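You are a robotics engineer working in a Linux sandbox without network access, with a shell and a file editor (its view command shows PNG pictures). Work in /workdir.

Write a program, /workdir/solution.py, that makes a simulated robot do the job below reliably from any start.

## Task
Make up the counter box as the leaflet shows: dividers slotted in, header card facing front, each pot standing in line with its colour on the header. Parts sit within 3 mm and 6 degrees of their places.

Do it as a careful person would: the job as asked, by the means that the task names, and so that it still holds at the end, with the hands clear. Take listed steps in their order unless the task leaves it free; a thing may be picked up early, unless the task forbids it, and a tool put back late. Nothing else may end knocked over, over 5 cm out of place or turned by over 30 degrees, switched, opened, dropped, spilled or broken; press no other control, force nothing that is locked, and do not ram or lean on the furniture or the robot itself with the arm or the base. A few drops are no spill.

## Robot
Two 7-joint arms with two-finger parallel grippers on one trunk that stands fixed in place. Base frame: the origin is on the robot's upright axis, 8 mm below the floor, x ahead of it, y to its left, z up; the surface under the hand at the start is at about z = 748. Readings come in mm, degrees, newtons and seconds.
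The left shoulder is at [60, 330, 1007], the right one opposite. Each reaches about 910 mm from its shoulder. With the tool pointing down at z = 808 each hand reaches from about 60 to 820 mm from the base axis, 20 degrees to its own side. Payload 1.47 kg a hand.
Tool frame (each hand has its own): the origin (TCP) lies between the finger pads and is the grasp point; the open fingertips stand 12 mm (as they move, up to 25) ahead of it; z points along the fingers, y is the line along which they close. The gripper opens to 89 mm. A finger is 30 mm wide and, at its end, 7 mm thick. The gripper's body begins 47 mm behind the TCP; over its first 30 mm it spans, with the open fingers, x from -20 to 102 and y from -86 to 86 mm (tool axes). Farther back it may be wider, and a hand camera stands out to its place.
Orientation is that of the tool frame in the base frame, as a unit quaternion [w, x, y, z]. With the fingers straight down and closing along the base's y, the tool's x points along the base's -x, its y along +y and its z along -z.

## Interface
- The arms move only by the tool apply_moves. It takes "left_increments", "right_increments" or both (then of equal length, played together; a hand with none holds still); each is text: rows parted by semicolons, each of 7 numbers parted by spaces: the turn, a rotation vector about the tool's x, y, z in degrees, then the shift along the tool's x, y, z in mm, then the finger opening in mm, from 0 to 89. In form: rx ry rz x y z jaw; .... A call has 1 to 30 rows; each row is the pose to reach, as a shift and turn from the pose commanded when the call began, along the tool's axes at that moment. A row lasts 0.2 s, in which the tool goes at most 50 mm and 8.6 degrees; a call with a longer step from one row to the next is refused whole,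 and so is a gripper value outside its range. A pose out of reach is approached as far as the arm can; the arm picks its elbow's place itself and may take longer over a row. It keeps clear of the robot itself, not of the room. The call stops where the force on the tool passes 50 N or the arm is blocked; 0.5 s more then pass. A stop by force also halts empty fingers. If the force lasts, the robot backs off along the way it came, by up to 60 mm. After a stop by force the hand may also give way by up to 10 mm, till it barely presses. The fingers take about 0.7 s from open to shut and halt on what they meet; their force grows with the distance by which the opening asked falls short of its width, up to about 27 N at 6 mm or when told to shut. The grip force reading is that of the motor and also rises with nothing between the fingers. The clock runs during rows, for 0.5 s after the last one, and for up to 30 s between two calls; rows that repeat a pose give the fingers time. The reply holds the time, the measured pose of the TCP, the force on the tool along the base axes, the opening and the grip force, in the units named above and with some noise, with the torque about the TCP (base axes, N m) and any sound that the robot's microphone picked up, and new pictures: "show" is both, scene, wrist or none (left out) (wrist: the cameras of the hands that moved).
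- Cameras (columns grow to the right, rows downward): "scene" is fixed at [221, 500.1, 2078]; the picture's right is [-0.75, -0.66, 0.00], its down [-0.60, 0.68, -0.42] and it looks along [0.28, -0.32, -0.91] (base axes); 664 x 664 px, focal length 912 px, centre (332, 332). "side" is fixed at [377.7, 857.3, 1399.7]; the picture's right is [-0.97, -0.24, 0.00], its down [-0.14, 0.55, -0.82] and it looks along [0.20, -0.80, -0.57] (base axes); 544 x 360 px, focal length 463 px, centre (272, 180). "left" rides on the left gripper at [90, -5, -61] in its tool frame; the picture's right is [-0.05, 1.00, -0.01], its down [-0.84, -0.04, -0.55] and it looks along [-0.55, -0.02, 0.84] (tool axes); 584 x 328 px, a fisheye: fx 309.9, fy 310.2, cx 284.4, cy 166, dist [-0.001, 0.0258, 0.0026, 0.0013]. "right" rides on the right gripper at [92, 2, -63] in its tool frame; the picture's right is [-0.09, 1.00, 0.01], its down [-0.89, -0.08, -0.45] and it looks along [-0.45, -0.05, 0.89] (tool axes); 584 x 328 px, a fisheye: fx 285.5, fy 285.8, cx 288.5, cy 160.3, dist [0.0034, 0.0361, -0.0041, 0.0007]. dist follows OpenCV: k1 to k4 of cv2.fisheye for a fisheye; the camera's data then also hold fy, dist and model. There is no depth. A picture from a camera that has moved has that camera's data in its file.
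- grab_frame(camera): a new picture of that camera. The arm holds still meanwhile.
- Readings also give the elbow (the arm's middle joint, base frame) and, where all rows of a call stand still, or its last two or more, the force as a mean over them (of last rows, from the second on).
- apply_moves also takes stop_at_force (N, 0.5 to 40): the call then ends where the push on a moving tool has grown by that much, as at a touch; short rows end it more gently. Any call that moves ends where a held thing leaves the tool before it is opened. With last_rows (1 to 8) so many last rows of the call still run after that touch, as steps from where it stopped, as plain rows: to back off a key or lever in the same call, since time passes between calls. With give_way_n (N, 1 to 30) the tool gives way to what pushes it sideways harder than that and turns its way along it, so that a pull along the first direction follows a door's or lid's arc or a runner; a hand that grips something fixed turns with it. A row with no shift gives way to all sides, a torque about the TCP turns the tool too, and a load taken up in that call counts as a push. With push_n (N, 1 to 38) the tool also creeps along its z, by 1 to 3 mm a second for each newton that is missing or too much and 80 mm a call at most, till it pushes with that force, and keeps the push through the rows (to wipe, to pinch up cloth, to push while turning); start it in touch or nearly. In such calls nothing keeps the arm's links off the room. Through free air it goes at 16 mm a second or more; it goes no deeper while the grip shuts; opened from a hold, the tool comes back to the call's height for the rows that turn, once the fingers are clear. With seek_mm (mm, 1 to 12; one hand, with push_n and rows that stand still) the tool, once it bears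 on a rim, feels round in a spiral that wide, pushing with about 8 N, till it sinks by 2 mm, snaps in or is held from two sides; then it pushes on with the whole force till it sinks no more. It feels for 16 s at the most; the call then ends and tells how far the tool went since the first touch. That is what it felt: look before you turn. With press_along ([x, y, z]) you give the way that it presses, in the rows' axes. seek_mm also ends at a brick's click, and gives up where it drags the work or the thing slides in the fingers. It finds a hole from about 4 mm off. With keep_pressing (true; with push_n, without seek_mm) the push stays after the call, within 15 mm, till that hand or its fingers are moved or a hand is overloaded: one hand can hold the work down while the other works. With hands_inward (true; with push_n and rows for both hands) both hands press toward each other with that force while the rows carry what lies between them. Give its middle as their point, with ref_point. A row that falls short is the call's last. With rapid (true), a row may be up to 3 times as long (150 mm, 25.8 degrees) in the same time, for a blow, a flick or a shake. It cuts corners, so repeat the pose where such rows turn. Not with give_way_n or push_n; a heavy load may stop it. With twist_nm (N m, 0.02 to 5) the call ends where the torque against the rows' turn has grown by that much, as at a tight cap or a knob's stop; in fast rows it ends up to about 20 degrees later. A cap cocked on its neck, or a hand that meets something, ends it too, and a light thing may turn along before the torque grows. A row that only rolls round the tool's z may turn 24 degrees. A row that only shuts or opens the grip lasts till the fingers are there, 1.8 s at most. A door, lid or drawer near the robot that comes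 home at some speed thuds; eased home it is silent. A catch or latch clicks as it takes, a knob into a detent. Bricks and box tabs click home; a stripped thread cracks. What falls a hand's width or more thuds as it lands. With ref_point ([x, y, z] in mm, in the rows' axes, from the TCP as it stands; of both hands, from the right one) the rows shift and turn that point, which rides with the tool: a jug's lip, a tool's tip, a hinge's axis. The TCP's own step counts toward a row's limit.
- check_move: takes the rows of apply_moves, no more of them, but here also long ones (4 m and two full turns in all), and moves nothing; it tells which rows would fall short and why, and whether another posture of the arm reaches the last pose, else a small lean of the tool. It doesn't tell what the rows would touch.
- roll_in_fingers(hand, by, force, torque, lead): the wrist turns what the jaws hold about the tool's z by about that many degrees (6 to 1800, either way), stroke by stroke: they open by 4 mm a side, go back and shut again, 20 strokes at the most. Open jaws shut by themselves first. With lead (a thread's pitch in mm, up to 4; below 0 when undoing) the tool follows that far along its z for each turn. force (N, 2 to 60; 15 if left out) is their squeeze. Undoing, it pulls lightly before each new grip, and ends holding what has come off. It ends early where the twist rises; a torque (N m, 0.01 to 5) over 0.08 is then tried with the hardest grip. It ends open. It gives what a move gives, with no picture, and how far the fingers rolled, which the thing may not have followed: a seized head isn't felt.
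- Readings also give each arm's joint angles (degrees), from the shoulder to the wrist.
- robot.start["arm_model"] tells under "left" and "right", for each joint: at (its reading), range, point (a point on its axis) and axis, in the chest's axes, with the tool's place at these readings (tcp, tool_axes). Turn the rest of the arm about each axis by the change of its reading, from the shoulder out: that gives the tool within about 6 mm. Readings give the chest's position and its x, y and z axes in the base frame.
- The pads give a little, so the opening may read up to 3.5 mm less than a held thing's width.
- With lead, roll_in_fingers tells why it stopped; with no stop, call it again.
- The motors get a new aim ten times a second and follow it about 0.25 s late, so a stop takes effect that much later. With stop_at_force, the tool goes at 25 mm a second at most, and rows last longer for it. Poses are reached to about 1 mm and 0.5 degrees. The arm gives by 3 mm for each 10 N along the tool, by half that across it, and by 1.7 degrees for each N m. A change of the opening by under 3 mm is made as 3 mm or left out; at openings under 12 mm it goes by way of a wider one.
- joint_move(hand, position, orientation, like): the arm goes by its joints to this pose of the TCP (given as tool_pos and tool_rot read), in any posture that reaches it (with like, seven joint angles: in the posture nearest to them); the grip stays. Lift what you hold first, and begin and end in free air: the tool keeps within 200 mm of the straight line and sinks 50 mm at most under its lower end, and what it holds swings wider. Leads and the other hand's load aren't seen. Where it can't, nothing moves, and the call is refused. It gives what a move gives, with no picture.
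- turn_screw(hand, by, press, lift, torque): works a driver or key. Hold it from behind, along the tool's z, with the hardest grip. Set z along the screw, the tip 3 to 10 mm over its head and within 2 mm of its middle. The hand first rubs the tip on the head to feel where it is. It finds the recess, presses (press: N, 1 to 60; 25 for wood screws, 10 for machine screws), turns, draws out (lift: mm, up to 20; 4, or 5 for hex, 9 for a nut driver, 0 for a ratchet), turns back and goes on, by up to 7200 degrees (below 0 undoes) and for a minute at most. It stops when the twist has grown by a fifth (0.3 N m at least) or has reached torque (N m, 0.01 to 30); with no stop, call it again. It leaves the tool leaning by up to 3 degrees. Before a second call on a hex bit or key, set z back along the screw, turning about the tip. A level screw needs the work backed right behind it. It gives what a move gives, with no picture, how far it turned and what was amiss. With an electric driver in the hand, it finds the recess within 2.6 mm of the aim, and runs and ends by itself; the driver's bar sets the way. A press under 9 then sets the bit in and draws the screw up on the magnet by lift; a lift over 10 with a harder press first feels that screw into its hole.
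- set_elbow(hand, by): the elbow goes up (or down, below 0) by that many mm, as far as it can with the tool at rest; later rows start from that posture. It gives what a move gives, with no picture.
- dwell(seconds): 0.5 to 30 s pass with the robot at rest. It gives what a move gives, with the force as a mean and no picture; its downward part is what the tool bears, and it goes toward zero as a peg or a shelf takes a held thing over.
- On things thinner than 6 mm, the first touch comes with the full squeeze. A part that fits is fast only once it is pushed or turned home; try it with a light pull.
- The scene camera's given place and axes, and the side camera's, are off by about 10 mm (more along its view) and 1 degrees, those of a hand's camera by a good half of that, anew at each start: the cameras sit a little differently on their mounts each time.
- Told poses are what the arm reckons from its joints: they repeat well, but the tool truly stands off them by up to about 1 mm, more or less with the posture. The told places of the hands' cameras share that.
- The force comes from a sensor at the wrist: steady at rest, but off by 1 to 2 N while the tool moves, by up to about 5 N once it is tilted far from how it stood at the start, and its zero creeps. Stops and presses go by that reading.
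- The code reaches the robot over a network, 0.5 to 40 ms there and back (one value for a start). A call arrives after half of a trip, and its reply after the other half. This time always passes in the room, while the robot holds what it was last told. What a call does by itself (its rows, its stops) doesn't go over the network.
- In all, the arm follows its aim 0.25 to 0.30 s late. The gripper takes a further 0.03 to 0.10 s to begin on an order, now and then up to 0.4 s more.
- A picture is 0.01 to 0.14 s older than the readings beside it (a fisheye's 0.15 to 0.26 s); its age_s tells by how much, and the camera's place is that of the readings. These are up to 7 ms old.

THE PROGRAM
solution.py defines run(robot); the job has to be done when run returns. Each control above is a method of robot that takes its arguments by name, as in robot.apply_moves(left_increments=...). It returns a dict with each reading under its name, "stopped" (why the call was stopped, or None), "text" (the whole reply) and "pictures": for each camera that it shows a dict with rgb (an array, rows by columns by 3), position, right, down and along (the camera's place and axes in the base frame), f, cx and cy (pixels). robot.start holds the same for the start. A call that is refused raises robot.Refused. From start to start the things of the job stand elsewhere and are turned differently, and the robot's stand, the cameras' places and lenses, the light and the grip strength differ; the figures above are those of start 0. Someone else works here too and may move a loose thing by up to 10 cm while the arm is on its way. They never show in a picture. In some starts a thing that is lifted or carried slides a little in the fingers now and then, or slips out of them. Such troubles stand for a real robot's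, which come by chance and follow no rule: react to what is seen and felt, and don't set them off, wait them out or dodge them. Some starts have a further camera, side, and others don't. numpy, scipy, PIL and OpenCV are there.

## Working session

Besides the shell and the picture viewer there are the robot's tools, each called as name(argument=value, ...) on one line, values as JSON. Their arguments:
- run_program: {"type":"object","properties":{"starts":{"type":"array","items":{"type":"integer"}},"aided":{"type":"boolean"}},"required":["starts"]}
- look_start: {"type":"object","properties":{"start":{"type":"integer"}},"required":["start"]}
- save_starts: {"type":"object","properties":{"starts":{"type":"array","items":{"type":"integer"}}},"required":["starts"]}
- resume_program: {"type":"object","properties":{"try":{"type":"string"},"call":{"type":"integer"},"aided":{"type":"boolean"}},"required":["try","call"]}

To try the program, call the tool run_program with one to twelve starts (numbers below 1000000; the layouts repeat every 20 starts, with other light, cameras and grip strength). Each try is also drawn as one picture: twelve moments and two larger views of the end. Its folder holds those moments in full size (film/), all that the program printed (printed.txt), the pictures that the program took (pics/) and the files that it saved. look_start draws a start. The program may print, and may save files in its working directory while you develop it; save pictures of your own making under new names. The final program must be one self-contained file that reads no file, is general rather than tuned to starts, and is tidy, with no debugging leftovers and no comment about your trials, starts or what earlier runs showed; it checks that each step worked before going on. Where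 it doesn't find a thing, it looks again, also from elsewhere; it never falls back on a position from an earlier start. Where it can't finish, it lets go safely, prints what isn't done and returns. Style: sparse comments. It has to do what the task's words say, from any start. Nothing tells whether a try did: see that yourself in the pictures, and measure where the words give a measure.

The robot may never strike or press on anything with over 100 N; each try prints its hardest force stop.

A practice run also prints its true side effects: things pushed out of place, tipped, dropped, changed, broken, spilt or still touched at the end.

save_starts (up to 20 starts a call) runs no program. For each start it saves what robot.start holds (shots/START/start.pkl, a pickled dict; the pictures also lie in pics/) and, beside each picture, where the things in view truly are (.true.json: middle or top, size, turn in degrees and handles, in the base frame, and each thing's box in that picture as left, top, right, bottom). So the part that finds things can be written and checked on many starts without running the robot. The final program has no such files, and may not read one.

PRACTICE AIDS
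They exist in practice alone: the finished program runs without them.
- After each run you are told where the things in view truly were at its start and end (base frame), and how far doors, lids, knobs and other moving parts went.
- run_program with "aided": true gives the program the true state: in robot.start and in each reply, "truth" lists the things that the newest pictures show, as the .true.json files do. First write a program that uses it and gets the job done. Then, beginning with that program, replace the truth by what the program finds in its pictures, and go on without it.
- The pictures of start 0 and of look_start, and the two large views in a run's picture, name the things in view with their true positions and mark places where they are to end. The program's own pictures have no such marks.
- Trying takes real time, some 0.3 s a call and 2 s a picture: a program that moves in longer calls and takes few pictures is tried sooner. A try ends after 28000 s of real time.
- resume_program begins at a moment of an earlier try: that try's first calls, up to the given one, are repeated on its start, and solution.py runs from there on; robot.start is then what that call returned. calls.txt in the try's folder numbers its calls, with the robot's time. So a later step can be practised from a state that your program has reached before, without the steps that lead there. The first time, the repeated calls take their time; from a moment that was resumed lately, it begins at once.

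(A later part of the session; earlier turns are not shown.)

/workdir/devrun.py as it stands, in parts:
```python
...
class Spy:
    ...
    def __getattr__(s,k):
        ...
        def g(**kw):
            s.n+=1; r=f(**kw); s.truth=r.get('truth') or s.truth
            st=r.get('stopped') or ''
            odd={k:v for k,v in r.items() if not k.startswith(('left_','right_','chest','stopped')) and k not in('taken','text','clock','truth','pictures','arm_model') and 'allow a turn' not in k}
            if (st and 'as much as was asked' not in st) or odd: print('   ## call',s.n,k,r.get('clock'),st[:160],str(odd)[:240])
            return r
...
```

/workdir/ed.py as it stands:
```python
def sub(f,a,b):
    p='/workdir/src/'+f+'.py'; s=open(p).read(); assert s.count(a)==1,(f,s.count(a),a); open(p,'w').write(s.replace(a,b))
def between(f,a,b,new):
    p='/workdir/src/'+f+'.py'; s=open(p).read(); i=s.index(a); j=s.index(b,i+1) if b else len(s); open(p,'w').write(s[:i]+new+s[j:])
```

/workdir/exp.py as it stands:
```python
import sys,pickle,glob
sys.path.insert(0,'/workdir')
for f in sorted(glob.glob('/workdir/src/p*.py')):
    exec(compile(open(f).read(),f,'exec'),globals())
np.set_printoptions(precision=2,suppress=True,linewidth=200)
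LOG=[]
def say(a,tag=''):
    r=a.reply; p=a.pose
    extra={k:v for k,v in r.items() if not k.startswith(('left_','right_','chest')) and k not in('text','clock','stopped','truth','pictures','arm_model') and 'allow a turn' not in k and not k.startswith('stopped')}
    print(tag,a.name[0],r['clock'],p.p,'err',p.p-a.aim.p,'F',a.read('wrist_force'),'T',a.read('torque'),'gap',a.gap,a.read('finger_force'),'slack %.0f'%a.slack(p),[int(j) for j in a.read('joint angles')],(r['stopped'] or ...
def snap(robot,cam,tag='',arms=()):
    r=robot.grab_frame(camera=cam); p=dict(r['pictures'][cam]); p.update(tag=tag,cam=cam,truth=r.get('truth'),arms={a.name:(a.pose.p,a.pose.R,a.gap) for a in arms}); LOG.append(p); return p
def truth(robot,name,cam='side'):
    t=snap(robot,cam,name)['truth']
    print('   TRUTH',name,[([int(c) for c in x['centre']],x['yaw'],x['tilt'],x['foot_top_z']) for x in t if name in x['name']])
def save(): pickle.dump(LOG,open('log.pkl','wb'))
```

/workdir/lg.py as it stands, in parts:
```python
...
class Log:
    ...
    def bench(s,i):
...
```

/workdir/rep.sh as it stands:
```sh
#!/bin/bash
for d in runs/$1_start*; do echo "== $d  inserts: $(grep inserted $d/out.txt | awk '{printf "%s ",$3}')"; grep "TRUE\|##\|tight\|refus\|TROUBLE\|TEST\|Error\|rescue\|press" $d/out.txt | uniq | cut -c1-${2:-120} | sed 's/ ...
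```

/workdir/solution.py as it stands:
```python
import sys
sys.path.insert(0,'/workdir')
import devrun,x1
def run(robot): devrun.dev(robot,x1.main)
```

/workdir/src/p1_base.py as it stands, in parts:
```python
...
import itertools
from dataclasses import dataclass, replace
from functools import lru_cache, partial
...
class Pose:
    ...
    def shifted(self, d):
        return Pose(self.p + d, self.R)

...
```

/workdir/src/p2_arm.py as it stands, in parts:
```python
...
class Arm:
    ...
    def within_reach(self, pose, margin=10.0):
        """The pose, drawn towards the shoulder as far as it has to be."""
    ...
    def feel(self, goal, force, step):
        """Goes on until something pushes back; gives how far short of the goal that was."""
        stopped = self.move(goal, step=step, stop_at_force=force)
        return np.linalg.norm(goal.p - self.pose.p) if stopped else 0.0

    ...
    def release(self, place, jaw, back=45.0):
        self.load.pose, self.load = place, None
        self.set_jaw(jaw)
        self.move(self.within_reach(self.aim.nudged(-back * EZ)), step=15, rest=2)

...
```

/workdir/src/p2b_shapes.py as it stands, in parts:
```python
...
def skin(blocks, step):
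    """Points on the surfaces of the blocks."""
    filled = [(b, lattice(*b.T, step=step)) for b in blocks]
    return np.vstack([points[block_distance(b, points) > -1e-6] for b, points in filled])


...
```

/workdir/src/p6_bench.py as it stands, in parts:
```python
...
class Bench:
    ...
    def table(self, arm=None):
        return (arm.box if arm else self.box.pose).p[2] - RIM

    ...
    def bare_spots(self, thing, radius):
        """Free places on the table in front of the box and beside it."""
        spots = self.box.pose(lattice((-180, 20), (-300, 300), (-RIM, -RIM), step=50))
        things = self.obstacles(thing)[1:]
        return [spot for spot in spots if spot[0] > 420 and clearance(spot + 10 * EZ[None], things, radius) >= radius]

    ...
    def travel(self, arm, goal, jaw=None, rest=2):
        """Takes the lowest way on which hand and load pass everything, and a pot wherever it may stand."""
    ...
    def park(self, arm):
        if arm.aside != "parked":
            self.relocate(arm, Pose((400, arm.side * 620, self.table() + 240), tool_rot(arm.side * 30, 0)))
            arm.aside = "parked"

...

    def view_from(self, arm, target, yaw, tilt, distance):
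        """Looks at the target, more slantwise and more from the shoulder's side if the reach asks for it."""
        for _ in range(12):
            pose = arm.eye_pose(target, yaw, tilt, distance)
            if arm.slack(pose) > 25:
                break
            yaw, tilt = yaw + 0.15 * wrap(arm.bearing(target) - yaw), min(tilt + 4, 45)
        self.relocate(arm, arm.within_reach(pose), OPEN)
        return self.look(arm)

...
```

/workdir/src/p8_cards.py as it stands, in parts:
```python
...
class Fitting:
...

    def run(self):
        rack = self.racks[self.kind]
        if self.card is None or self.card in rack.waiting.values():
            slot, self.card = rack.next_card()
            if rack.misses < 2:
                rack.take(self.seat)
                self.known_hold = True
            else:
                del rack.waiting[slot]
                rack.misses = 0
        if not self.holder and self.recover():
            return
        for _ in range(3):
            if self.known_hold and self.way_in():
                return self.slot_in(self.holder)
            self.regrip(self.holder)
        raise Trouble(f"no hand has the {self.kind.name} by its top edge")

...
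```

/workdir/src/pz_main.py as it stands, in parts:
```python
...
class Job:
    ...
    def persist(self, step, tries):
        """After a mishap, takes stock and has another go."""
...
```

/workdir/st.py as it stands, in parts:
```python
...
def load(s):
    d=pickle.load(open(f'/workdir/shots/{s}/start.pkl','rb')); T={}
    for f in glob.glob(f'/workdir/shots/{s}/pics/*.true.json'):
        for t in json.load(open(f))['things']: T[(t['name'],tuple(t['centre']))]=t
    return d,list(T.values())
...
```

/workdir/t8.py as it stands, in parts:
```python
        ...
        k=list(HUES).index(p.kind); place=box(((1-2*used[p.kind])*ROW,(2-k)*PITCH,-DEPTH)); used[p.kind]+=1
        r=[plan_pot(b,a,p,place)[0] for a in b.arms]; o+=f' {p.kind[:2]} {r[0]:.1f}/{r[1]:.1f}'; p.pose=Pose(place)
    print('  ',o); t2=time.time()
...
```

```bash
cd /workdir && python - <<'E'
from ed import *
sub('p6_bench','''    def view_from(self''','''    def put_away(self, arm):
        """Lowers the load over a free place until it bears, and lets go there."""
        points = (arm.pose @ arm.hold)(skin(arm.load.blocks, 10))
        foot = np.r_[points.mean(0)[:2], points[:, 2].min()]
        spot = min(self.bare_spots(arm.load, 55) or [foot], key=lambda spot: np.linalg.norm(spot - foot))
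        self.travel(arm, arm.within_reach(arm.aim.shifted(spot - foot + FREE_AIR * EZ), 40))
        arm.feel(arm.aim.shifted((self.table() - spot[2] - FREE_AIR - 8) * EZ), 4, 5)
        arm.release(arm.pose @ arm.hold, arm.width + 14)

    def view_from(self''')
between('pz_main','''    def run(self):
        for name''','''def run(robot)''','''    def finish(self):
        for arm in sorted(self.bench.arms, key=lambda arm: bool(arm.load)):
            with suppress(Trouble):
                if arm.load:
                    self.bench.put_away(arm)
            with suppress(Trouble):
                self.bench.park(arm)

    def run(self):
        steps = list(self.steps())
        try:
            while steps:
                self.persist(*steps[0][1:])
                steps.pop(0)
            print("The counter box is made up.")
        except Trouble as trouble:
            print(f"Stopped: {trouble}. Not done: {', '.join(name for name, _, _ in steps)}.")
        finally:
            self.finish()


''')
sub('p1_base','from dataclasses','from contextlib import suppress\nfrom dataclasses')
E
cat > build.py <<'E'
import glob,sys
t=''.join(l for f in sorted(glob.glob('/workdir/src/p*.py')) for l in open(f) if not l.rstrip().endswith('#DEV'))
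out=sys.argv[1] if len(sys.argv)>1 else '/workdir/solution.py'
open(out,'w').write(t); compile(t,out,'exec'); print(out,t.count('\n'),'lines; long:',sum(len(l)>120 for l in t.split('\n')))
E
python build.py tmp/final.py; python -m pyflakes tmp/final.py 2>&1 | head; sed -i 's/plan_pot(b,a,p,place)/plan_pot(b,a,p,place,POT_JAW)/' t8.py; time python t8.py 2>&1 | cut -c1-170
```

```text
tmp/final.py 2265 lines; long: 25
python3.13: No module named pyflakes
0 16
   plan long divider left 3.4 off -40.0 lean -20.0 tip 0 0 [14, 16, 16, 15]
   plan short divider right 1.4 off 23.0 lean -15.0 tip 0 0 [110, 113, 113, 112] 0
    go 1.0/1.5 go 1.0/1.5 pu 1.7/1.2 gr 1.3/inf bl 3.0/1.2 re 2.0/2.9 bl 1.0/inf re 2.4/inf gr 2.8/inf pu 2.9/inf
   plan header card left 5.6 off -20.0 lean -15.0 tip 18 24 [59, 48, 60, 64]
1 16
   plan long divider left 4.1 off 0.0 lean -30.0 tip 0 0 [15, 15, 15, 15]
   plan short divider right 1.3 off 23.0 lean -15.0 tip 0 0 [122, 124, 124, 123] 0
    gr 0.9/0.9 go 1.2/1.2 pu 2.3/1.1 bl 1.2/2.3 go 0.9/4.9 re 3.6/1.9 bl inf/0.9 re 2.4/inf pu 3.1/inf gr 3.3/inf
   plan header card left 6.7 off 0.0 lean -30.0 tip 18 24 [56, 42, 58, 63]
2 16
   plan long divider left 5.1 off -20.0 lean -15.0 tip 24 24 [59, 41, 56, 66]
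   plan short divider right 1.3 off 23.0 lean -15.0 tip 0 0 [100, 102, 102, 101] 0
    pu 1.5/1.1 gr 0.9/0.9 go 1.2/1.6 go 0.9/2.3 bl 1.3/1.2 bl 0.9/2.4 re 3.5/2.2 re 2.4/inf gr 3.1/inf pu 3.1/inf
   plan header card right 11.6 off -100.0 lean 40.0 tip 18 36 [26, 10, 10, 13]
3 16
   plan long divider right 2.1 off 0.0 lean 35.0 tip 0 0 [36, 36, 36, 36]
   plan short divider right 1.3 off 23.0 lean -15.0 tip 0 0 [129, 132, 132, 131] 0
    go 0.9/0.9 pu 2.0/1.1 go 0.9/1.7 gr 1.3/2.5 bl inf/1.2 re 3.2/1.6 bl 0.9/3.3 re 2.4/inf pu 2.9/inf gr 2.8/inf
   plan header card left 8.8 off 0.0 lean -25.0 tip 24 30 [58, 40, 69, 76]
4 16
   plan long divider right 0.5 off 20.0 lean 15.0 tip 0 0 [45, 47, 47, 46]
   plan short divider right 1.3 off 23.0 lean -15.0 tip 0 0 [129, 131, 131, 130] 0
    go 0.9/0.9 gr 1.7/1.2 pu inf/1.1 bl 2.6/1.2 go 0.9/1.8 bl inf/1.0 re inf/1.2 re 2.4/4.1 gr 2.8/inf pu 4.1/3.8
   plan header card left 6.5 off 100.0 lean -40.0 tip 0 0 [10, 14, 14, 12]
5 16
   plan long divider left 0.3 off 0.0 lean -15.0 tip 0 0 [47, 50, 50, 49]
   plan short divider right 1.3 off 23.0 lean -15.0 tip 0 0 [92, 95, 95, 94] 0
    go 0.9/1.0 go 0.9/0.9 gr 1.2/1.2 pu 1.1/1.1 bl 1.2/3.0 re 1.7/inf re 3.1/3.2 bl 3.0/0.9 gr 3.8/inf pu 3.1/6.4
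   plan header card left 0.6 off 0.0 lean -15.0 tip 0 0 [38, 48, 48, 43]
6 16
   plan long divider right 0.6 off 20.0 lean 15.0 tip 0 0 [58, 61, 61, 60]
   plan short divider right 1.3 off 23.0 lean -15.0 tip 0 0 [161, 164, 164, 163] 0
    go 1.2/1.0 pu inf/1.1 go 4.6/1.0 gr 2.2/1.2 bl 3.1/1.2 bl inf/1.1 re inf/1.2 pu 4.4/2.4 re 2.4/3.7 gr 2.9/4.8
   plan header card left 4.4 off 80.0 lean -40.0 tip 0 0 [31, 36, 36, 34]
7 16
   plan long divider right 1.5 off 0.0 lean 30.0 tip 0 0 [41, 42, 42, 42]
   plan short divider right 1.3 off 23.0 lean -15.0 tip 0 0 [73, 75, 75, 74] 0
    go 0.9/0.9 gr 1.2/1.3 go 1.3/1.1 pu 5.0/1.1 gr 2.9/inf bl 1.4/2.7 re 1.7/4.6 re 3.5/2.8 bl inf/2.4 pu 3.7/inf
   plan header card left 5.1 off 0.0 lean -15.0 tip 18 24 [60, 48, 61, 65]
8 16
   plan long divider right 2.5 off 0.0 lean 30.0 tip 0 0 [26, 27, 27, 27]
   plan short divider right 1.3 off 23.0 lean -15.0 tip 0 0 [123, 126, 126, 125] 0
    go 1.0/1.0 pu 2.1/1.1 go 1.0/1.0 gr 1.3/1.7 bl inf/1.2 re 3.7/1.4 bl 1.0/2.7 re 2.4/inf gr 2.9/inf pu 3.1/5.1
   plan header card left 7.6 off 0.0 lean -20.0 tip 18 24 [52, 40, 53, 57]
9 16
   plan long divider left 2.3 off 0.0 lean -35.0 tip 0 0 [38, 38, 38, 38]
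   plan short divider right 1.3 off 23.0 lean -15.0 tip 0 0 [93, 96, 96, 95] 0
    pu 2.3/1.2 go 1.0/0.9 go 0.9/0.9 gr 1.2/1.3 bl 1.6/2.2 re 1.7/4.4 bl inf/0.9 re 5.6/2.8 pu 3.7/5.0 gr 3.7/inf
   plan header card left 3.4 off 0.0 lean -30.0 tip 0 0 [11, 18, 18, 15]
10 16
   plan long divider right 0.5 off 20.0 lean 15.0 tip 0 0 [39, 42, 42, 41]
   plan short divider right 1.3 off 23.0 lean -15.0 tip 0 0 [169, 172, 172, 171] 0
    go 2.1/1.0 gr 2.3/1.2 go 1.0/1.0 pu inf/1.2 bl inf/1.2 re inf/1.2 bl 1.4/1.0 re 2.4/4.3 gr 3.3/6.3 pu 4.0/4.0
   plan header card right 7.7 off -60.0 lean 15.0 tip 24 42 [66, 39, 35, 41]
11 16
   plan long divider right 2.1 off 0.0 lean 40.0 tip 0 0 [44, 42, 42, 44]
   plan short divider right 1.3 off 23.0 lean -15.0 tip 0 0 [138, 140, 140, 139] 0
    go 1.0/1.0 go 1.0/1.0 pu 3.0/1.1 gr 1.3/2.5 bl inf/1.2 re 3.5/1.6 bl 1.1/2.7 re 2.4/inf gr 3.0/inf pu 2.8/inf
   plan header card left 8.9 off 20.0 lean -30.0 tip 24 36 [65, 40, 56, 64]
12 16
   plan long divider right 0.5 off 0.0 lean 15.0 tip 0 0 [37, 40, 40, 38]
   plan short divider right 1.3 off 23.0 lean -15.0 tip 0 0 [125, 128, 128, 127] 0
    go 0.9/0.9 gr 1.2/1.2 go 0.9/0.9 pu 1.6/1.1 re 1.9/4.5 bl 1.2/2.4 re 3.5/2.9 bl inf/0.9 gr 3.7/inf pu 3.2/5.1
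   plan header card left 1.1 off 0.0 lean -25.0 tip 0 0 [39, 47, 47, 43]
13 16
   plan long divider right 2.4 off 0.0 lean 15.0 tip 0 0 [16, 19, 19, 17]
   plan short divider right 1.3 off 23.0 lean -15.0 tip 0 0 [143, 146, 146, 145] 0
    go 2.0/1.0 go 1.0/1.0 pu inf/1.2 gr 2.2/1.2 bl inf/1.2 re inf/1.2 bl 1.5/1.5 re 2.4/4.3 pu 4.0/3.5 gr 4.0/inf
   plan header card right 8.7 off -100.0 lean 15.0 tip 24 42 [62, 36, 33, 40]
14 16
   plan long divider right 4.2 off 20.0 lean 15.0 tip 12 12 [66, 59, 66, 70]
   plan short divider right 1.3 off 23.0 lean -15.0 tip 0 0 [130, 133, 133, 132] 0
    pu inf/1.2 go 2.9/1.0 gr 4.1/1.2 re inf/1.2 bl inf/1.2 go 1.5/1.3 bl 2.5/1.0 re 2.3/4.0 pu 5.7/2.8 gr 4.0/4.6
   plan header card right 6.7 off 0.0 lean 20.0 tip 24 42 [61, 35, 34, 41]
15 16
   plan long divider right 1.9 off 0.0 lean 30.0 tip 0 0 [36, 37, 37, 37]
   plan short divider right 1.3 off 23.0 lean -15.0 tip 0 0 [117, 120, 120, 119] 0
    go 0.9/0.9 gr 1.3/1.2 pu 2.1/1.1 bl 1.4/1.8 go 0.9/2.5 bl inf/0.9 re 3.6/1.5 re 2.4/6.4 pu 2.8/inf gr 2.8/inf
   plan header card left 7.7 off 0.0 lean -25.0 tip 24 30 [58, 39, 69, 77]
16 16
   plan long divider right 1.3 off 0.0 lean 20.0 tip 0 0 [33, 35, 35, 34]
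   plan short divider right 1.3 off 23.0 lean -15.0 tip 0 0 [133, 136, 136, 135] 0
    pu 3.0/1.1 gr 1.7/1.1 go 1.3/1.2 go 2.9/1.0 re inf/1.2 bl inf/1.2 bl 1.3/1.0 re 2.4/4.2 gr 2.7/inf pu 3.8/3.9
   plan header card right 7.5 off -40.0 lean 20.0 tip 24 42 [60, 35, 35, 41]
17 16
   plan long divider right 3.7 off 0.0 lean 30.0 tip 0 0 [8, 9, 9, 9]
   plan short divider right 1.3 off 23.0 lean -15.0 tip 0 0 [77, 80, 80, 79] 0
    go 1.0/1.0 go 0.9/2.8 gr 1.3/1.8 pu 2.0/1.1 bl 1.6/3.0 bl inf/0.9 re 3.6/2.2 re 2.4/inf pu 2.8/inf gr 3.5/inf
   plan header card left 7.6 off 0.0 lean -35.0 tip 12 18 [39, 30, 33, 36]
18 16
   plan long divider right 2.4 off 0.0 lean 35.0 tip 0 0 [34, 34, 34, 34]
   plan short divider right 1.3 off 23.0 lean -15.0 tip 0 0 [108, 111, 111, 110] 0
    pu 1.5/1.1 go 1.0/1.0 go 1.0/1.0 gr 1.3/2.2 bl inf/1.2 re 4.3/1.5 bl 1.0/2.8 re 2.4/inf pu 3.1/inf gr 2.8/inf
   plan header card left 5.5 off 40.0 lean -40.0 tip 0 0 [6, 10, 10, 8]
19 16
   plan long divider left 0.4 off 0.0 lean -15.0 tip 0 0 [44, 47, 47, 46]
   plan short divider right 1.3 off 23.0 lean -15.0 tip 0 0 [79, 82, 82, 80] 0
    go 1.0/1.8 gr 1.2/1.3 go 1.0/1.0 bl 1.2/2.8 pu 1.2/1.8 re 1.7/inf bl 2.3/1.0 re 2.6/3.6 gr 3.4/inf pu 3.2/inf
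   plan header card left 4.4 off -20.0 lean -15.0 tip 12 12 [54, 54, 78, 78]
1.069620132446289 1.196671485900879 0.19825220108032227
real	0m46.315s
user	0m46.384s
sys	0m0.064s
```

```bash
cd /workdir && cat solution.py; cat > solution.py <<'E'
import sys
sys.path.insert(0,'/workdir')
def run(robot):
    import devrun
    devrun.dev(robot,devrun.exp.run)
E
cp solution.py tmp/wrap_plain.py; sed 's/import devrun/import devrun,x1/;s/devrun.exp.run/x1.main/' solution.py > tmp/wrap_x1.py; du -sh runs; df -h /workdir | tail -1
```

```text
import sys
sys.path.insert(0,'/workdir')
import devrun,x1
def run(robot): devrun.dev(robot,x1.main)
1.2G	runs
/dev/vda        252G  2.8G   79G   4% /
```

run_program(starts=[101,102,103,104,111,113,117,118], aided=true)

```text
start 101: the program ran to its end; ended at 770 s after 555 calls; force stops 0; side effects: none; picture: runs/016_start101/film.png
truly, at the start (base frame, mm): long divider middle [748.0, 15.0, 764.0], turned 91.0 degrees; short divider middle [736.0, -184.0, 764.0], turned -170.0 degrees; short divider middle [742.0, -219.0, 764.0], turned -170.0 degrees; short divider middle [748.0, -255.0, 764.0], turned -170.0 degrees; short divider middle [755.0, -290.0, 764.0], turned -170.0 degrees; header card middle [822.0, 204.0, 808.0], turned -94.0 degrees; red bolt pot middle [673.0, 315.0, 768.0], turned -84.0 degrees; red bolt pot middle [645.0, -209.0, 768.0], turned -58.0 degrees; gold bolt pot middle [466.0, -109.0, 768.0], turned -26.0 degrees; gold bolt pot middle [603.0, 310.0, 768.0], turned 32.0 degrees; green bolt pot middle [460.0, 97.0, 768.0], turned 8.0 degrees; green bolt pot middle [741.0, 281.0, 768.0], turned -42.0 degrees; blue bolt pot middle [654.0, -304.0, 768.0], turned 103.0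 degrees; blue bolt pot middle [558.0, 238.0, 768.0], turned 180.0 degrees; purple bolt pot middle [731.0, 205.0, 768.0], turned -174.0 degrees; purple bolt pot middle [542.0, -271.0, 768.0], turned -163.0 degrees
truly, at the end (base frame, mm): long divider middle [625.0, 3.0, 765.0], turned 88.0 degrees; short divider middle [627.0, 83.0, 765.0], turned 178.0 degrees; short divider middle [626.0, 30.0, 765.0], turned 178.0 degrees; short divider middle [624.0, -24.0, 765.0], turned 178.0 degrees; short divider middle [622.0, -77.0, 765.0], turned -2.0 degrees; header card middle [686.0, 2.0, 809.0], turned -92.0 degrees; red bolt pot middle [655.0, 109.0, 775.0], turned -144.0 degrees; red bolt pot middle [601.0, 111.0, 775.0], turned -88.0 degrees; gold bolt pot middle [599.0, 56.0, 775.0], turned -26.0 degrees; gold bolt pot middle [653.0, 56.0, 775.0], turned 31.0 degrees; green bolt pot middle [651.0, 3.0, 775.0], turned -52.0 degrees; green bolt pot middle [599.0, 4.0, 775.0], turned 63.0 degrees; blue bolt pot middle [596.0, -48.0, 775.0], turned 148.0 degrees; blue bolt pot middle [649.0, -50.0, 775.0], turned 180.0 degrees; purple bolt pot middle [648.0, -103.0, 775.0], turned 127.0 degrees; purple bolt pot middle [594.0, -103.0, 775.0], turned -44.0 degrees
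END ok GOOD long 0.2 short 0.7 head 1.6 pot 1.4 pots 10

start 102: the program ran to its end; ended at 672 s after 510 calls; force stops 0; side effects: none; picture: runs/016_start102/film.png
truly, at the start (base frame, mm): long divider middle [806.0, 73.0, 772.0], turned 89.0 degrees; short divider middle [762.0, -208.0, 772.0], turned -176.0 degrees; short divider middle [764.0, -244.0, 772.0], turned -176.0 degrees; short divider middle [767.0, -280.0, 772.0], turned -176.0 degrees; short divider middle [770.0, -316.0, 772.0], turned -176.0 degrees; header card middle [916.0, 147.0, 816.0], turned -118.0 degrees; red bolt pot middle [666.0, 276.0, 776.0], turned -100.0 degrees; red bolt pot middle [655.0, -193.0, 776.0], turned -42.0 degrees; gold bolt pot middle [499.0, -145.0, 776.0], turned -91.0 degrees; gold bolt pot middle [513.0, 296.0, 776.0], turned 36.0 degrees; green bolt pot middle [494.0, 163.0, 776.0], turned 27.0 degrees; green bolt pot middle [731.0, 341.0, 776.0], turned -66.0 degrees; blue bolt pot middle [552.0, -187.0, 776.0], turned 99.0 degrees; blue bolt pot middle [598.0, 240.0, 776.0], turned 155.0 degrees; purple bolt pot middle [745.0, 211.0, 776.0], turned -60.0 degrees; purple bolt pot middle [467.0, -224.0, 776.0], turned -86.0 degrees
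truly, at the end (base frame, mm): long divider middle [645.0, 10.0, 773.0], turned 89.0 degrees; short divider middle [646.0, 89.0, 773.0], turned 179.0 degrees; short divider middle [645.0, 36.0, 773.0], turned 179.0 degrees; short divider middle [644.0, -17.0, 773.0], turned 179.0 degrees; short divider middle [643.0, -70.0, 773.0], turned 179.0 degrees; header card middle [705.0, 10.0, 816.0], turned -91.0 degrees; red bolt pot middle [620.0, 117.0, 783.0], turned -145.0 degrees; red bolt pot middle [673.0, 115.0, 783.0], turned 17.0 degrees; gold bolt pot middle [671.0, 62.0, 783.0], turned -29.0 degrees; gold bolt pot middle [618.0, 63.0, 783.0], turned 6.0 degrees; green bolt pot middle [671.0, 9.0, 783.0], turned 86.0 degrees; green bolt pot middle [618.0, 11.0, 783.0], turned -110.0 degrees; blue bolt pot middle [670.0, -44.0, 783.0], turned 98.0 degrees; blue bolt pot middle [618.0, -43.0, 783.0], turned 125.0 degrees; purple bolt pot middle [617.0, -95.0, 783.0], turned -45.0 degrees; purple bolt pot middle [669.0, -97.0, 783.0], turned -26.0 degrees
END ok GOOD long 0.7 short 0.0/1deg head 1.8 pot 1.4 pots 10

start 103: the program ran to its end; ended at 894 s after 661 calls; force stops 0; side effects: none; picture: runs/016_start103/film.png
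truly, at the start (base frame, mm): long divider middle [754.0, -6.0, 770.0], turned 79.0 degrees; short divider middle [735.0, -224.0, 770.0], turned -175.0 degrees; short divider middle [737.0, -259.0, 770.0], turned -175.0 degrees; short divider middle [740.0, -295.0, 770.0], turned -175.0 degrees; short divider middle [743.0, -331.0, 770.0], turned -175.0 degrees; header card middle [839.0, 210.0, 813.0], turned -99.0 degrees; red bolt pot middle [689.0, 271.0, 774.0], turned -88.0 degrees; red bolt pot middle [636.0, -206.0, 774.0], turned -42.0 degrees; gold bolt pot middle [511.0, -91.0, 774.0], turned -30.0 degrees; gold bolt pot middle [520.0, 258.0, 774.0], turned 4.0 degrees; green bolt pot middle [586.0, 233.0, 774.0], turned 38.0 degrees; green bolt pot middle [758.0, 299.0, 774.0], turned 102.0 degrees; blue bolt pot middle [633.0, -315.0, 774.0], turned 147.0 degrees; blue bolt pot middle [678.0, 202.0, 774.0], turned 166.0 degrees; purple bolt pot middle [750.0, 218.0, 774.0], turned 132.0 degrees; purple bolt pot middle [518.0, -190.0, 774.0], turned -91.0 degrees
truly, at the end (base frame, mm): long divider middle [638.0, -7.0, 771.0], turned 86.0 degrees; short divider middle [643.0, 72.0, 771.0], turned 176.0 degrees; short divider middle [639.0, 19.0, 771.0], turned 176.0 degrees; short divider middle [636.0, -34.0, 771.0], turned 176.0 degrees; short divider middle [631.0, -87.0, 771.0], turned 176.0 degrees; header card middle [698.0, -12.0, 814.0], turned -94.0 degrees; red bolt pot middle [618.0, 102.0, 781.0], turned -132.0 degrees; red bolt pot middle [671.0, 96.0, 781.0], turned 18.0 degrees; gold bolt pot middle [669.0, 44.0, 781.0], turned 123.0 degrees; gold bolt pot middle [615.0, 49.0, 781.0], turned -41.0 degrees; green bolt pot middle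 [664.0, -8.0, 781.0], turned -7.0 degrees; green bolt pot middle [612.0, -4.0, 781.0], turned 57.0 degrees; blue bolt pot middle [660.0, -62.0, 781.0], turned 147.0 degrees; blue bolt pot middle [608.0, -59.0, 781.0], turned 165.0 degrees; purple bolt pot middle [603.0, -111.0, 781.0], turned 147.0 degrees; purple bolt pot middle [655.0, -115.0, 781.0], turned -31.0 degrees
END ok GOOD long 0.9 short 0.7/1deg head 1.0 pot 2.0 pots 10

start 104: the program ran to its end; ended at 616 s after 459 calls; force stops 0; side effects: none; picture: runs/016_start104/film.png
truly, at the start (base frame, mm): long divider middle [737.0, -149.0, 762.0], turned 75.0 degrees; short divider middle [742.0, -341.0, 762.0], turned 166.0 degrees; short divider middle [733.0, -375.0, 762.0], turned 166.0 degrees; short divider middle [724.0, -410.0, 762.0], turned 166.0 degrees; short divider middle [715.0, -445.0, 762.0], turned 166.0 degrees; header card middle [860.0, 37.0, 806.0], turned -70.0 degrees; red bolt pot middle [663.0, 178.0, 766.0], turned -92.0 degrees; red bolt pot middle [631.0, -318.0, 766.0], turned -76.0 degrees; gold bolt pot middle [425.0, -259.0, 766.0], turned -33.0 degrees; gold bolt pot middle [592.0, 200.0, 766.0], turned 47.0 degrees; green bolt pot middle [464.0, 73.0, 766.0], turned 135.0 degrees; green bolt pot middle [738.0, 197.0, 766.0], turned 88.0 degrees; blue bolt pot middle [622.0, -385.0, 766.0], turned 134.0 degrees; blue bolt pot middle [578.0, 120.0, 766.0], turned 139.0 degrees; purple bolt pot middle [752.0, 62.0, 766.0], turned -167.0 degrees; purple bolt pot middle [516.0, -384.0, 766.0], turned -113.0 degrees
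truly, at the end (base frame, mm): long divider middle [616.0, -101.0, 763.0], turned 87.0 degrees; short divider middle [621.0, -22.0, 763.0], turned 177.0 degrees; short divider middle [618.0, -75.0, 763.0], turned 177.0 degrees; short divider middle [615.0, -128.0, 763.0], turned 177.0 degrees; short divider middle [611.0, -181.0, 763.0], turned 177.0 degrees; header card middle [677.0, -105.0, 806.0], turned -93.0 degrees; red bolt pot middle [596.0, 7.0, 773.0], turned -137.0 degrees; red bolt pot middle [648.0, 3.0, 773.0], turned -16.0 degrees; gold bolt pot middle [646.0, -49.0, 773.0], turned -33.0 degrees; gold bolt pot middle [594.0, -46.0, 773.0], turned 31.0 degrees; green bolt pot middle [642.0, -103.0, 773.0], turned -166.0 degrees; green bolt pot middle [590.0, -99.0, 773.0], turned 44.0 degrees; blue bolt pot middle [585.0, -152.0, 773.0], turned 134.0 degrees; blue bolt pot middle [639.0, -157.0, 773.0], turned 136.0 degrees; purple bolt pot middle [584.0, -206.0, 773.0], turned -151.0 degrees; purple bolt pot middle [637.0, -208.0, 773.0], turned -172.0 degrees
END ok GOOD long 0.6 short 0.4 head 1.0 pot 1.7 pots 10

start 111: the program ran to its end; ended at 74 s after 57 calls; force stops 0; side effects: none; picture: runs/016_start111/film.png
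truly, at the start (base frame, mm): long divider middle [772.0, 7.0, 762.0], turned 70.0 degrees; short divider middle [727.0, -222.0, 762.0], turned -169.0 degrees; short divider middle [734.0, -257.0, 762.0], turned -169.0 degrees; short divider middle [741.0, -293.0, 762.0], turned -169.0 degrees; short divider middle [748.0, -328.0, 762.0], turned -169.0 degrees; header card middle [880.0, 147.0, 805.0], turned -84.0 degrees; red bolt pot middle [686.0, 257.0, 766.0], turned -90.0 degrees; red bolt pot middle [638.0, -212.0, 766.0], turned -63.0 degrees; gold bolt pot middle [448.0, -195.0, 766.0], turned -43.0 degrees; gold bolt pot middle [484.0, 203.0, 766.0], turned 17.0 degrees; green bolt pot middle [605.0, 211.0, 766.0], turned 111.0 degrees; green bolt pot middle [740.0, 266.0, 766.0], turned 94.0 degrees; blue bolt pot middle [620.0, -310.0, 766.0], turned 141.0 degrees; blue bolt pot middle [656.0, 200.0, 766.0], turned 169.0 degrees; purple bolt pot middle [746.0, 209.0, 766.0], turned -163.0 degrees; purple bolt pot middle [546.0, -315.0, 766.0], turned -107.0 degrees
truly, at the end (base frame, mm): long divider middle [772.0, 7.0, 762.0], turned 70.0 degrees; short divider middle [727.0, -222.0, 762.0], turned -169.0 degrees; short divider middle [734.0, -257.0, 762.0], turned -169.0 degrees; short divider middle [741.0, -293.0, 762.0], turned -169.0 degrees; short divider middle [748.0, -328.0, 762.0], turned -169.0 degrees; header card middle [880.0, 147.0, 805.0], turned -84.0 degrees; red bolt pot middle [686.0, 257.0, 766.0], turned -90.0 degrees; red bolt pot middle [638.0, -212.0, 766.0], turned -63.0 degrees; gold bolt pot middle [448.0, -195.0, 766.0], turned -43.0 degrees; gold bolt pot middle [484.0, 203.0, 766.0], turned 17.0 degrees; green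 bolt pot middle [605.0, 211.0, 766.0], turned 111.0 degrees; green bolt pot middle [740.0, 266.0, 766.0], turned 94.0 degrees; blue bolt pot middle [620.0, -310.0, 766.0], turned 141.0 degrees; blue bolt pot middle [656.0, 200.0, 766.0], turned 169.0 degrees; purple bolt pot middle [746.0, 209.0, 766.0], turned -163.0 degrees; purple bolt pot middle [546.0, -315.0, 766.0], turned -107.0 degrees
END ok BAD long 284.1 short 25.5 head 418.8/2deg pot 584.1 pots 10

start 113: the program ran to its end; ended at 661 s after 496 calls; force stops 0; side effects: none; picture: runs/016_start113/film.png
truly, at the start (base frame, mm): long divider middle [754.0, -152.0, 765.0], turned 93.0 degrees; short divider middle [727.0, -391.0, 765.0], turned 173.0 degrees; short divider middle [723.0, -426.0, 765.0], turned 173.0 degrees; short divider middle [718.0, -462.0, 765.0], turned 173.0 degrees; short divider middle [714.0, -498.0, 765.0], turned 173.0 degrees; header card middle [887.0, 28.0, 809.0], turned -100.0 degrees; red bolt pot middle [678.0, 170.0, 769.0], turned -176.0 degrees; red bolt pot middle [618.0, -349.0, 769.0], turned -61.0 degrees; gold bolt pot middle [472.0, -301.0, 769.0], turned -37.0 degrees; gold bolt pot middle [497.0, 42.0, 769.0], turned 50.0 degrees; green bolt pot middle [592.0, 107.0, 769.0], turned 77.0 degrees; green bolt pot middle [810.0, 129.0, 769.0], turned 127.0 degrees; blue bolt pot middle [611.0, -436.0, 769.0], turned 168.0 degrees; blue bolt pot middle [662.0, 108.0, 769.0], turned -174.0 degrees; purple bolt pot middle [745.0, 64.0, 769.0], turned -176.0 degrees; purple bolt pot middle [547.0, -414.0, 769.0], turned -152.0 degrees
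truly, at the end (base frame, mm): long divider middle [624.0, -129.0, 766.0], turned 82.0 degrees; short divider middle [635.0, -50.0, 766.0], turned 172.0 degrees; short divider middle [627.0, -103.0, 766.0], turned 172.0 degrees; short divider middle [620.0, -155.0, 766.0], turned 172.0 degrees; short divider middle [613.0, -208.0, 766.0], turned 172.0 degrees; header card middle [683.0, -137.0, 810.0], turned -98.0 degrees; red bolt pot middle [664.0, -27.0, 776.0], turned 80.0 degrees; red bolt pot middle [612.0, -20.0, 776.0], turned -122.0 degrees; gold bolt pot middle [604.0, -72.0, 776.0], turned -52.0 degrees; gold bolt pot middle [657.0, -80.0, 776.0], turned 36.0 degrees; green bolt pot middle [651.0, -134.0, 776.0], turned 2.0 degrees; green bolt pot middle [598.0, -125.0, 776.0], turned 67.0 degrees; blue bolt pot middle [643.0, -186.0, 776.0], turned -147.0 degrees; blue bolt pot middle [590.0, -178.0, 776.0], turned 141.0 degrees; purple bolt pot middle [584.0, -231.0, 776.0], turned -161.0 degrees; purple bolt pot middle [636.0, -237.0, 776.0], turned 164.0 degrees
END ok GOOD long 0.2 short 0.5 head 0.6 pot 1.7 pots 10

start 117: the program ran to its end; ended at 777 s after 529 calls; force stops 0; side effects: counter tray is still touched; picture: runs/016_start117/film.png
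truly, at the start (base frame, mm): long divider middle [761.0, -14.0, 764.0], turned 86.0 degrees; short divider middle [773.0, -246.0, 764.0], turned 152.0 degrees; short divider middle [756.0, -278.0, 764.0], turned 152.0 degrees; short divider middle [739.0, -310.0, 764.0], turned 152.0 degrees; short divider middle [722.0, -342.0, 764.0], turned 152.0 degrees; header card middle [824.0, 161.0, 808.0], turned -88.0 degrees; red bolt pot middle [680.0, 276.0, 768.0], turned -16.0 degrees; red bolt pot middle [657.0, -199.0, 768.0], turned -46.0 degrees; gold bolt pot middle [501.0, -227.0, 768.0], turned -16.0 degrees; gold bolt pot middle [538.0, 313.0, 768.0], turned 5.0 degrees; green bolt pot middle [546.0, 229.0, 768.0], turned 50.0 degrees; green bolt pot middle [771.0, 297.0, 768.0], turned -43.0 degrees; blue bolt pot middle [648.0, -286.0, 768.0], turned 145.0 degrees; blue bolt pot middle [628.0, 207.0, 768.0], turned 133.0 degrees; purple bolt pot middle [724.0, 226.0, 768.0], turned -157.0 degrees; purple bolt pot middle [556.0, -231.0, 768.0], turned -141.0 degrees
truly, at the end (base frame, mm): long divider middle [642.0, 0.0, 765.0], turned 87.0 degrees; short divider middle [647.0, 80.0, 765.0], turned 177.0 degrees; short divider middle [754.0, -277.0, 764.0], turned 153.0 degrees; short divider middle [739.0, -310.0, 764.0], turned 152.0 degrees; short divider middle [722.0, -342.0, 764.0], turned 152.0 degrees; header card middle [824.0, 161.0, 808.0], turned -88.0 degrees; red bolt pot middle [680.0, 276.0, 768.0], turned -16.0 degrees; red bolt pot middle [657.0, -199.0, 768.0], turned -46.0 degrees; gold bolt pot middle [501.0, -227.0, 768.0], turned -16.0 degrees; gold bolt pot middle [538.0, 313.0, 768.0], turned 5.0 degrees; green bolt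 pot middle [546.0, 229.0, 768.0], turned 50.0 degrees; green bolt pot middle [771.0, 297.0, 768.0], turned -43.0 degrees; blue bolt pot middle [648.0, -286.0, 768.0], turned 145.0 degrees; blue bolt pot middle [628.0, 207.0, 768.0], turned 133.0 degrees; purple bolt pot middle [724.0, 226.0, 768.0], turned -157.0 degrees; purple bolt pot middle [556.0, -231.0, 768.0], turned -141.0 degrees
END ok BAD long 224.6 short 220.9 head 367.0/2deg pot 539.8 pots 10

start 118: the program ran to its end; ended at 583 s after 444 calls; force stops 0; side effects: none; picture: runs/016_start118/film.png
truly, at the start (base frame, mm): long divider middle [759.0, -47.0, 770.0], turned 82.0 degrees; short divider middle [759.0, -251.0, 770.0], turned 179.0 degrees; short divider middle [759.0, -287.0, 770.0], turned 179.0 degrees; short divider middle [758.0, -323.0, 770.0], turned 179.0 degrees; short divider middle [757.0, -359.0, 770.0], turned 179.0 degrees; header card middle [843.0, 102.0, 813.0], turned -70.0 degrees; red bolt pot middle [679.0, 294.0, 774.0], turned -85.0 degrees; red bolt pot middle [662.0, -222.0, 774.0], turned -25.0 degrees; gold bolt pot middle [501.0, -144.0, 774.0], turned -63.0 degrees; gold bolt pot middle [523.0, 144.0, 774.0], turned 5.0 degrees; green bolt pot middle [589.0, 209.0, 774.0], turned -77.0 degrees; green bolt pot middle [767.0, 270.0, 774.0], turned 113.0 degrees; blue bolt pot middle [630.0, -327.0, 774.0], turned 96.0 degrees; blue bolt pot middle [666.0, 199.0, 774.0], turned 153.0 degrees; purple bolt pot middle [752.0, 169.0, 774.0], turned -156.0 degrees; purple bolt pot middle [446.0, -247.0, 774.0], turned -103.0 degrees
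truly, at the end (base frame, mm): long divider middle [629.0, -28.0, 771.0], turned 85.0 degrees; short divider middle [637.0, 51.0, 771.0], turned 175.0 degrees; short divider middle [631.0, -1.0, 771.0], turned 175.0 degrees; short divider middle [626.0, -55.0, 771.0], turned 175.0 degrees; short divider middle [622.0, -107.0, 771.0], turned 175.0 degrees; header card middle [689.0, -35.0, 814.0], turned -95.0 degrees; red bolt pot middle [612.0, 80.0, 781.0], turned -130.0 degrees; red bolt pot middle [666.0, 76.0, 781.0], turned 35.0 degrees; gold bolt pot middle [607.0, 28.0, 781.0], turned -64.0 degrees; gold bolt pot middle [660.0, 23.0, 781.0], turned 5.0 degrees; green bolt pot middle [655.0, -29.0, 781.0], turned -47.0 degrees; green bolt pot middle [602.0, -25.0, 781.0], turned 84.0 degrees; blue bolt pot middle [651.0, -84.0, 781.0], turned 95.0 degrees; blue bolt pot middle [597.0, -78.0, 781.0], turned 153.0 degrees; purple bolt pot middle [593.0, -132.0, 781.0], turned -142.0 degrees; purple bolt pot middle [646.0, -136.0, 781.0], turned -43.0 degrees
END ok GOOD long 0.0 short 0.8 head 1.5 pot 1.5 pots 10
```

```bash
cd /workdir && ./rep.sh 016 150 | head -150; echo; tail -20 runs/016_start111/out.txt | cut -c1-150
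```

```text
== runs/016_start101  inserts: 0.7 1.0 -0.5 1.1 -0.2 0.7 
TRUE hold short divider [ 1.4 -0.  -2.6] tilt 0
## call 167 227.2 row 5 (right hand): the held thing left the tool
TROUBLE the short divider slipped out of the fingers
TRUE new short divider [ 723. -258.  761.] yaw 177.0 tilt 90 [759.0, 762.0] in box [ 107. -257.  -28.]
rescue: card at [ 724. -258.  761.] -3 89
rescue plan right 4.5 tips [-15.   6.  19.] z [ 0.17  0.01 -0.99] (0, 50, 38.0)
TRUE hold short divider [2.2 0.  0.3] tilt 31
TRUE hold purple [-1.8 -0.8 -2.4] tilt 0
== runs/016_start102  inserts: 0.7 0.5 1.7 0.9 1.0 2.4 
TRUE hold long divider [-0.4  0.3  3.5] tilt 7
pressed -1.2 r t 247.9 F [-1.9, -1.4, 6.4] gap 0.0 slack 84 [21, 42, 3, 81, -3, 56, 26] 
TRUE hold purple [-0.5  0.1 -4.8] tilt 1
TRUE hold green [ 0.1  0.1 -3.6] tilt 0
TROUBLE the green pot is not seen standing in its cell
TRUE hold header card [ 0.6  0.  -2.6] tilt 1
== runs/016_start103  inserts: 0.9 0.9 1.1 0.5 0.9 42.2 40.7 1.1 
TRUE hold gold [ 2.5 -0.5  1.7] tilt 0
TRUE new blue [636. 214. 774.] yaw 165.0 tilt 0 [745.0, 803.0] in box [-16. 221. -19.]
TROUBLE the blue pot is not where it was
TRUE hold green [-2.4 -0.6 -2. ] tilt 1
TROUBLE the gold pot met something on its way down
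TRUE new gold [536.  50. 774.] yaw -117.0 tilt 0 [745.0, 803.0] in box [-105.   50.  -19.]
TRUE hold header card [-2.   0.4 -3. ] tilt 0
TRUE hold header card [-1.7  0.4 -2.9] tilt 1
TROUBLE the header card has slid too far in the fingers
tight way right 13.0 [np.float64(-7.2), np.float64(-5.2), np.float64(-8.0), np.float64(-10.2), np.float64(-9.4), np.float64(-8.7), np.float64(-9
TRUE new header card [698. -14. 885.] yaw -94.0 tilt 5 [812.0, 958.0] in box [61. -2. 92.]
== runs/016_start104  inserts: 0.9 0.9 0.1 0.8 -0.7 0.4 
TRUE hold short divider [ 0.9 -0.2 -2.6] tilt 3
TRUE hold short divider [-0.1 -0.2 -2.6] tilt 3
pressed -1.5 r t 248.2 F [-2.6, -0.2, 7.9] gap 0.0 slack 152 [9, 30, 6, 103, -4, 46, 21] 
TRUE hold purple [ 2.1  0.2 -1.9] tilt 0
TRUE hold purple [ 0.5 -0.  -2.7] tilt 0
TRUE hold red [-2.7  0.5 -0.4] tilt 0
== runs/016_start111  inserts: 
TROUBLE the left camera did not make out the box
== runs/016_start113  inserts: 1.5 0.7 0.4 1.7 0.1 1.8 
TROUBLE the gold pot is not seen standing in its cell
TRUE hold purple [-1.3  0.5 -2.6] tilt 0
== runs/016_start117  inserts: 0.2 0.5 
TRUE hold short divider [-2.5  0.1 -1.2] tilt 0
TRUE hold short divider [-2.6  1.1 -1.2] tilt 0
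## call 118 170.3 row 5 (right hand): the held thing left the tool
TROUBLE the short divider slipped out of the fingers
rescue: card at [ 874. -305.  776.] 82 75
TROUBLE no hand can get at the short divider
## call 233 348.7 row 4 (left hand): the arm was blocked (forearm on something outside)
TROUBLE the left arm was stopped on its way: row 4 (left hand): the arm was blocked (forearm on something outside)
## call 234 349.6  {'the left forearm leant on something, up to 9 N': '', 'stops so far': 1}
## call 235 joint_move 352.0  {'stops so far': 1}
## call 236 353.1  {'stops so far': 1}
## call 238 353.9  {'stops so far': 1}
## call 239 joint_move 357.9  {'stops so far': 1}
## call 240 359.0  {'stops so far': 1}
## call 242 joint_move 361.2  {'stops so far': 1}
## call 243 362.4  {'stops so far': 1}
## call 245 363.1  {'stops so far': 1}
## call 246 joint_move 366.3  {'stops so far': 1}
## call 247 367.5  {'stops so far': 1}
## call 249 joint_move 370.4  {'stops so far': 1}
## call 250 371.5  {'stops so far': 1}
## call 252 joint_move 373.5  {'stops so far': 1}
## call 253 374.6  {'stops so far': 1}
## call 255 joint_move 376.5  {'stops so far': 1}
## call 256 377.6  {'stops so far': 1}
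## call 257 joint_move 380.7  {'stops so far': 1}
## call 258 381.9  {'stops so far': 1}
## call 260 382.6  {'stops so far': 1}
## call 261 joint_move 384.9  {'stops so far': 1}
## call 262 386.1  {'stops so far': 1}
## call 264 joint_move 389.7  {'stops so far': 1}
## call 265 390.9  {'stops so far': 1}
## call 267 391.6  {'stops so far': 1}
## call 268 joint_move 395.1  {'stops so far': 1}
## call 269 396.3  {'stops so far': 1}
## call 271 joint_move 398.3  {'stops so far': 1}
## call 272 399.4  {'stops so far': 1}
## call 274 joint_move 400.8  {'stops so far': 1}
## call 275 402.0  {'stops so far': 1}
## call 277 joint_move 411.5  {'stops so far': 1}
## call 278 412.9  {'stops so far': 1}
## call 280 413.9  {'stops so far': 1}
## call 281 joint_move 416.6  {'stops so far': 1}
## call 282 417.7  {'stops so far': 1}
## call 284 418.7  {'stops so far': 1}
## call 285 joint_move 421.5  {'stops so far': 1}
## call 286 422.8  {'stops so far': 1}
## call 288 423.8  {'stops so far': 1}
## call 289 joint_move 427.1  {'stops so far': 1}
## call 290 429.1  {'stops so far': 1}
## call 291 joint_move 431.5  {'stops so far': 1}
## call 292 432.8 row 5 (left hand): the arm was blocked (forearm on something outside)
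TROUBLE the left arm was stopped on its way: row 5 (left hand): the arm was blocked (forearm on something outside)
## call 293 433.9  {'the left forearm leant on something, up to 11 N': '', 'stops so far': 2}
## call 294 joint_move 436.1  {'stops so far': 2}
## call 295 437.2  {'stops so far': 2}
## call 297 438.0  {'stops so far': 2}
## call 298 joint_move 441.9  {'stops so far': 2}
## call 299 443.1  {'stops so far': 2}
## call 301 joint_move 445.3  {'stops so far': 2}
## call 302 446.4  {'stops so far': 2}
## call 304 447.2  {'stops so far': 2}
## call 305 joint_move 450.2  {'stops so far': 2}
## call 306 451.4  {'stops so far': 2}
## call 308 joint_move 454.3  {'stops so far': 2}
## call 309 455.4  {'stops so far': 2}
## call 311 joint_move 457.4  {'stops so far': 2}
## call 312 458.6  {'stops so far': 2}
## call 314 joint_move 461.1  {'stops so far': 2}
## call 315 463.0  {'stops so far': 2}
## call 316 joint_move 466.3  {'stops so far': 2}
## call 317 467.5  {'stops so far': 2}
## call 319 468.3  {'stops so far': 2}
## call 320 joint_move 470.4  {'stops so far': 2}
## call 321 471.6  {'stops so far': 2}
## call 323 joint_move 475.5  {'stops so far': 2}
## call 324 476.7  {'stops so far': 2}
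## call 326 477.4  {'stops so far': 2}
## call 327 joint_move 480.6  {'stops so far': 2}
## call 328 481.7  {'stops so far': 2}
## call 330 joint_move 483.7  {'stops so far': 2}
## call 331 484.8  {'stops so far': 2}
## call 333 joint_move 486.1  {'stops so far': 2}
## call 334 487.2  {'stops so far': 2}
## call 336 joint_move 497.4  {'stops so far': 2}
## call 337 498.8  {'stops so far': 2}
## call 339 499.7  {'stops so far': 2}
## call 340 joint_move 502.5  {'stops so far': 2}
## call 341 503.6  {'stops so far': 2}
## call 343 505.2  {'stops so far': 2}
## call 344 joint_move 508.8  {'stops so far': 2}
## call 345 510.1  {'stops so far': 2}
## call 347 511.3  {'stops so far': 2}
## call 348 joint_move 514.0  {'stops so far': 2}
## call 349 515.1  {'stops so far': 2}
## call 350 joint_move 517.5  {'stops so far': 2}
## call 351 518.9 row 5 (left hand): the arm was blocked (forearm on something outside)
TROUBLE the left arm was stopped on its way: row 5 (left hand): the arm was blocked (forearm on something outside)
## call 352 520.0  {'the left forearm leant on something, up to 9 N': '', 'stops so far': 3}
## call 353 joint_move 522.3  {'stops so far': 3}
## call 354 523.5  {'stops so far': 3}
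## call 356 524.2  {'stops so far': 3}
## call 357 joint_move 528.1  {'stops so far': 3}
## call 358 529.3  {'stops so far': 3}
## call 360 joint_move 531.6  {'stops so far': 3}
## call 361 532.8  {'stops so far': 3}
## call 363 533.5  {'stops so far': 3}
## call 364 joint_move 536.7  {'stops so far': 3}
## call 365 537.9  {'stops so far': 3}

   pic 0 calibrate l call 7 t 12.0 [61, 45, -22, 69, 4, 31, 19]
   pic 1 calibrate l call 10 t 15.5 [14, 56, 29, 58, 7, 43, -56]
   pic 2 calibrate l call 14 t 21.3 [44, 52, -4, 57, -2, 43, 12]
   pic 3 calibrate l call 18 t 27.2 [76, 58, -39, 67, -20, 37, 78]
   pic 4 calibrate l call 22 t 32.2 [85, 51, -43, 95, 59, -2, -15]
   pic 5 calibrate l call 26 t 36.5 [35, 46, 7, 64, 0, 41, -9]
   pic 6 calibrate l call 29 t 39.7 [58, 51, -17, 56, -11, 49, 50]
TROUBLE the left camera did not make out the box
   pic 7 calibrate l call 32 t 42.2 [52, 43, -9, 69, -11, 31, 27]
   pic 8 calibrate l call 35 t 45.9 [13, 56, 31, 59, 6, 42, -55]
   pic 9 calibrate l call 39 t 51.8 [43, 52, -2, 58, -4, 42, 13]
   pic 10 calibrate l call 43 t 57.6 [75, 58, -37, 66, -21, 37, 78]
   pic 11 calibrate l call 47 t 62.6 [85, 51, -43, 95, 59, -2, -15]
   pic 12 calibrate l call 51 t 66.9 [35, 46, 7, 63, 0, 41, -9]
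   pic 13 calibrate l call 54 t 70.1 [58, 51, -18, 57, -11, 49, 50]
TROUBLE the left camera did not make out the box
Stopped: the left camera did not make out the box. Not done: finding the parts, the long divider, short divider 1, short divider 2, short divider 3, s
END ok BAD long 284.1 short 25.5 head 418.8/2deg pot 584.1 pots 10
```

```bash
cd /workdir && sed -i "s/k not in('taken','text'/k not in('stops so far','taken','text'/" devrun.py && sed -i 's#| uniq |#| grep -v "[0-9]  {.stops so far" | uniq |#' rep.sh && python lg.py 016_start111 0 1 2 3 5 6; cat t17.py
```

```text
from lg import *
import os
def cal(L,ids,guess,show=False):
    b=L.bench(ids[0])[0]; V=[L.view(i) for i in ids]; arm=V[0].arm
    for v in V: v.arm=arm
    arm.mount=np.zeros(6); locks=[]; ims=[]
    for v in V:
        guess,_=top_search([v],BOX_LAYERS,guess.yaw+np.arange(-10,11)/(10 if locks else 1),guess.p[2],around(guess.p,24 if locks else 60))
        l=lock_box(v,guess,(14,7,3,2,1.5))
        if l and len(l.points)>60:
            locks.append(l); guess=flat_pose(*l.box.p,l.box.yaw)
            if show: print(len(l.points),l.box.p,rotvec(l.box.R),np.std(l.misfit(l.box,v.camera)).round(2)); ims.append(draw(v,l.box(l.points),1.4))
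    if show: sheet(ims)
    box,m=calibrate(locks); arm.mount=m
    print(len(locks),min(len(l.points) for l in locks),round(max(l.box.tilt for l in locks),1),box.p.round(1),round(box.yaw,2),max([round(float(np.sqrt(np.mean(l.misfit(box,l.view.camera)**2))),2) for l in locks]),end=' | ')
if __name__=='__main__':
  L=Log('015_start4'); cal(L,range(5),flat_pose(615,-100,793,-3))
  for d in sorted(glob.glob('runs/01[2-5]*/log.pkl')):
    L=Log(d.split('/')[1]); print('\n',d[5:-8],end=' ')
    for cam in('left','right'):
        ids=[i for i in range(len(L)) if L.L[i]['tag']=='calibrate' and L.L[i]['cam']==cam]; B=Pose(*L.L[ids[-1]+1]['box'])
        cal(L,ids,flat_pose(*B.p[:2],793,B.yaw))
```

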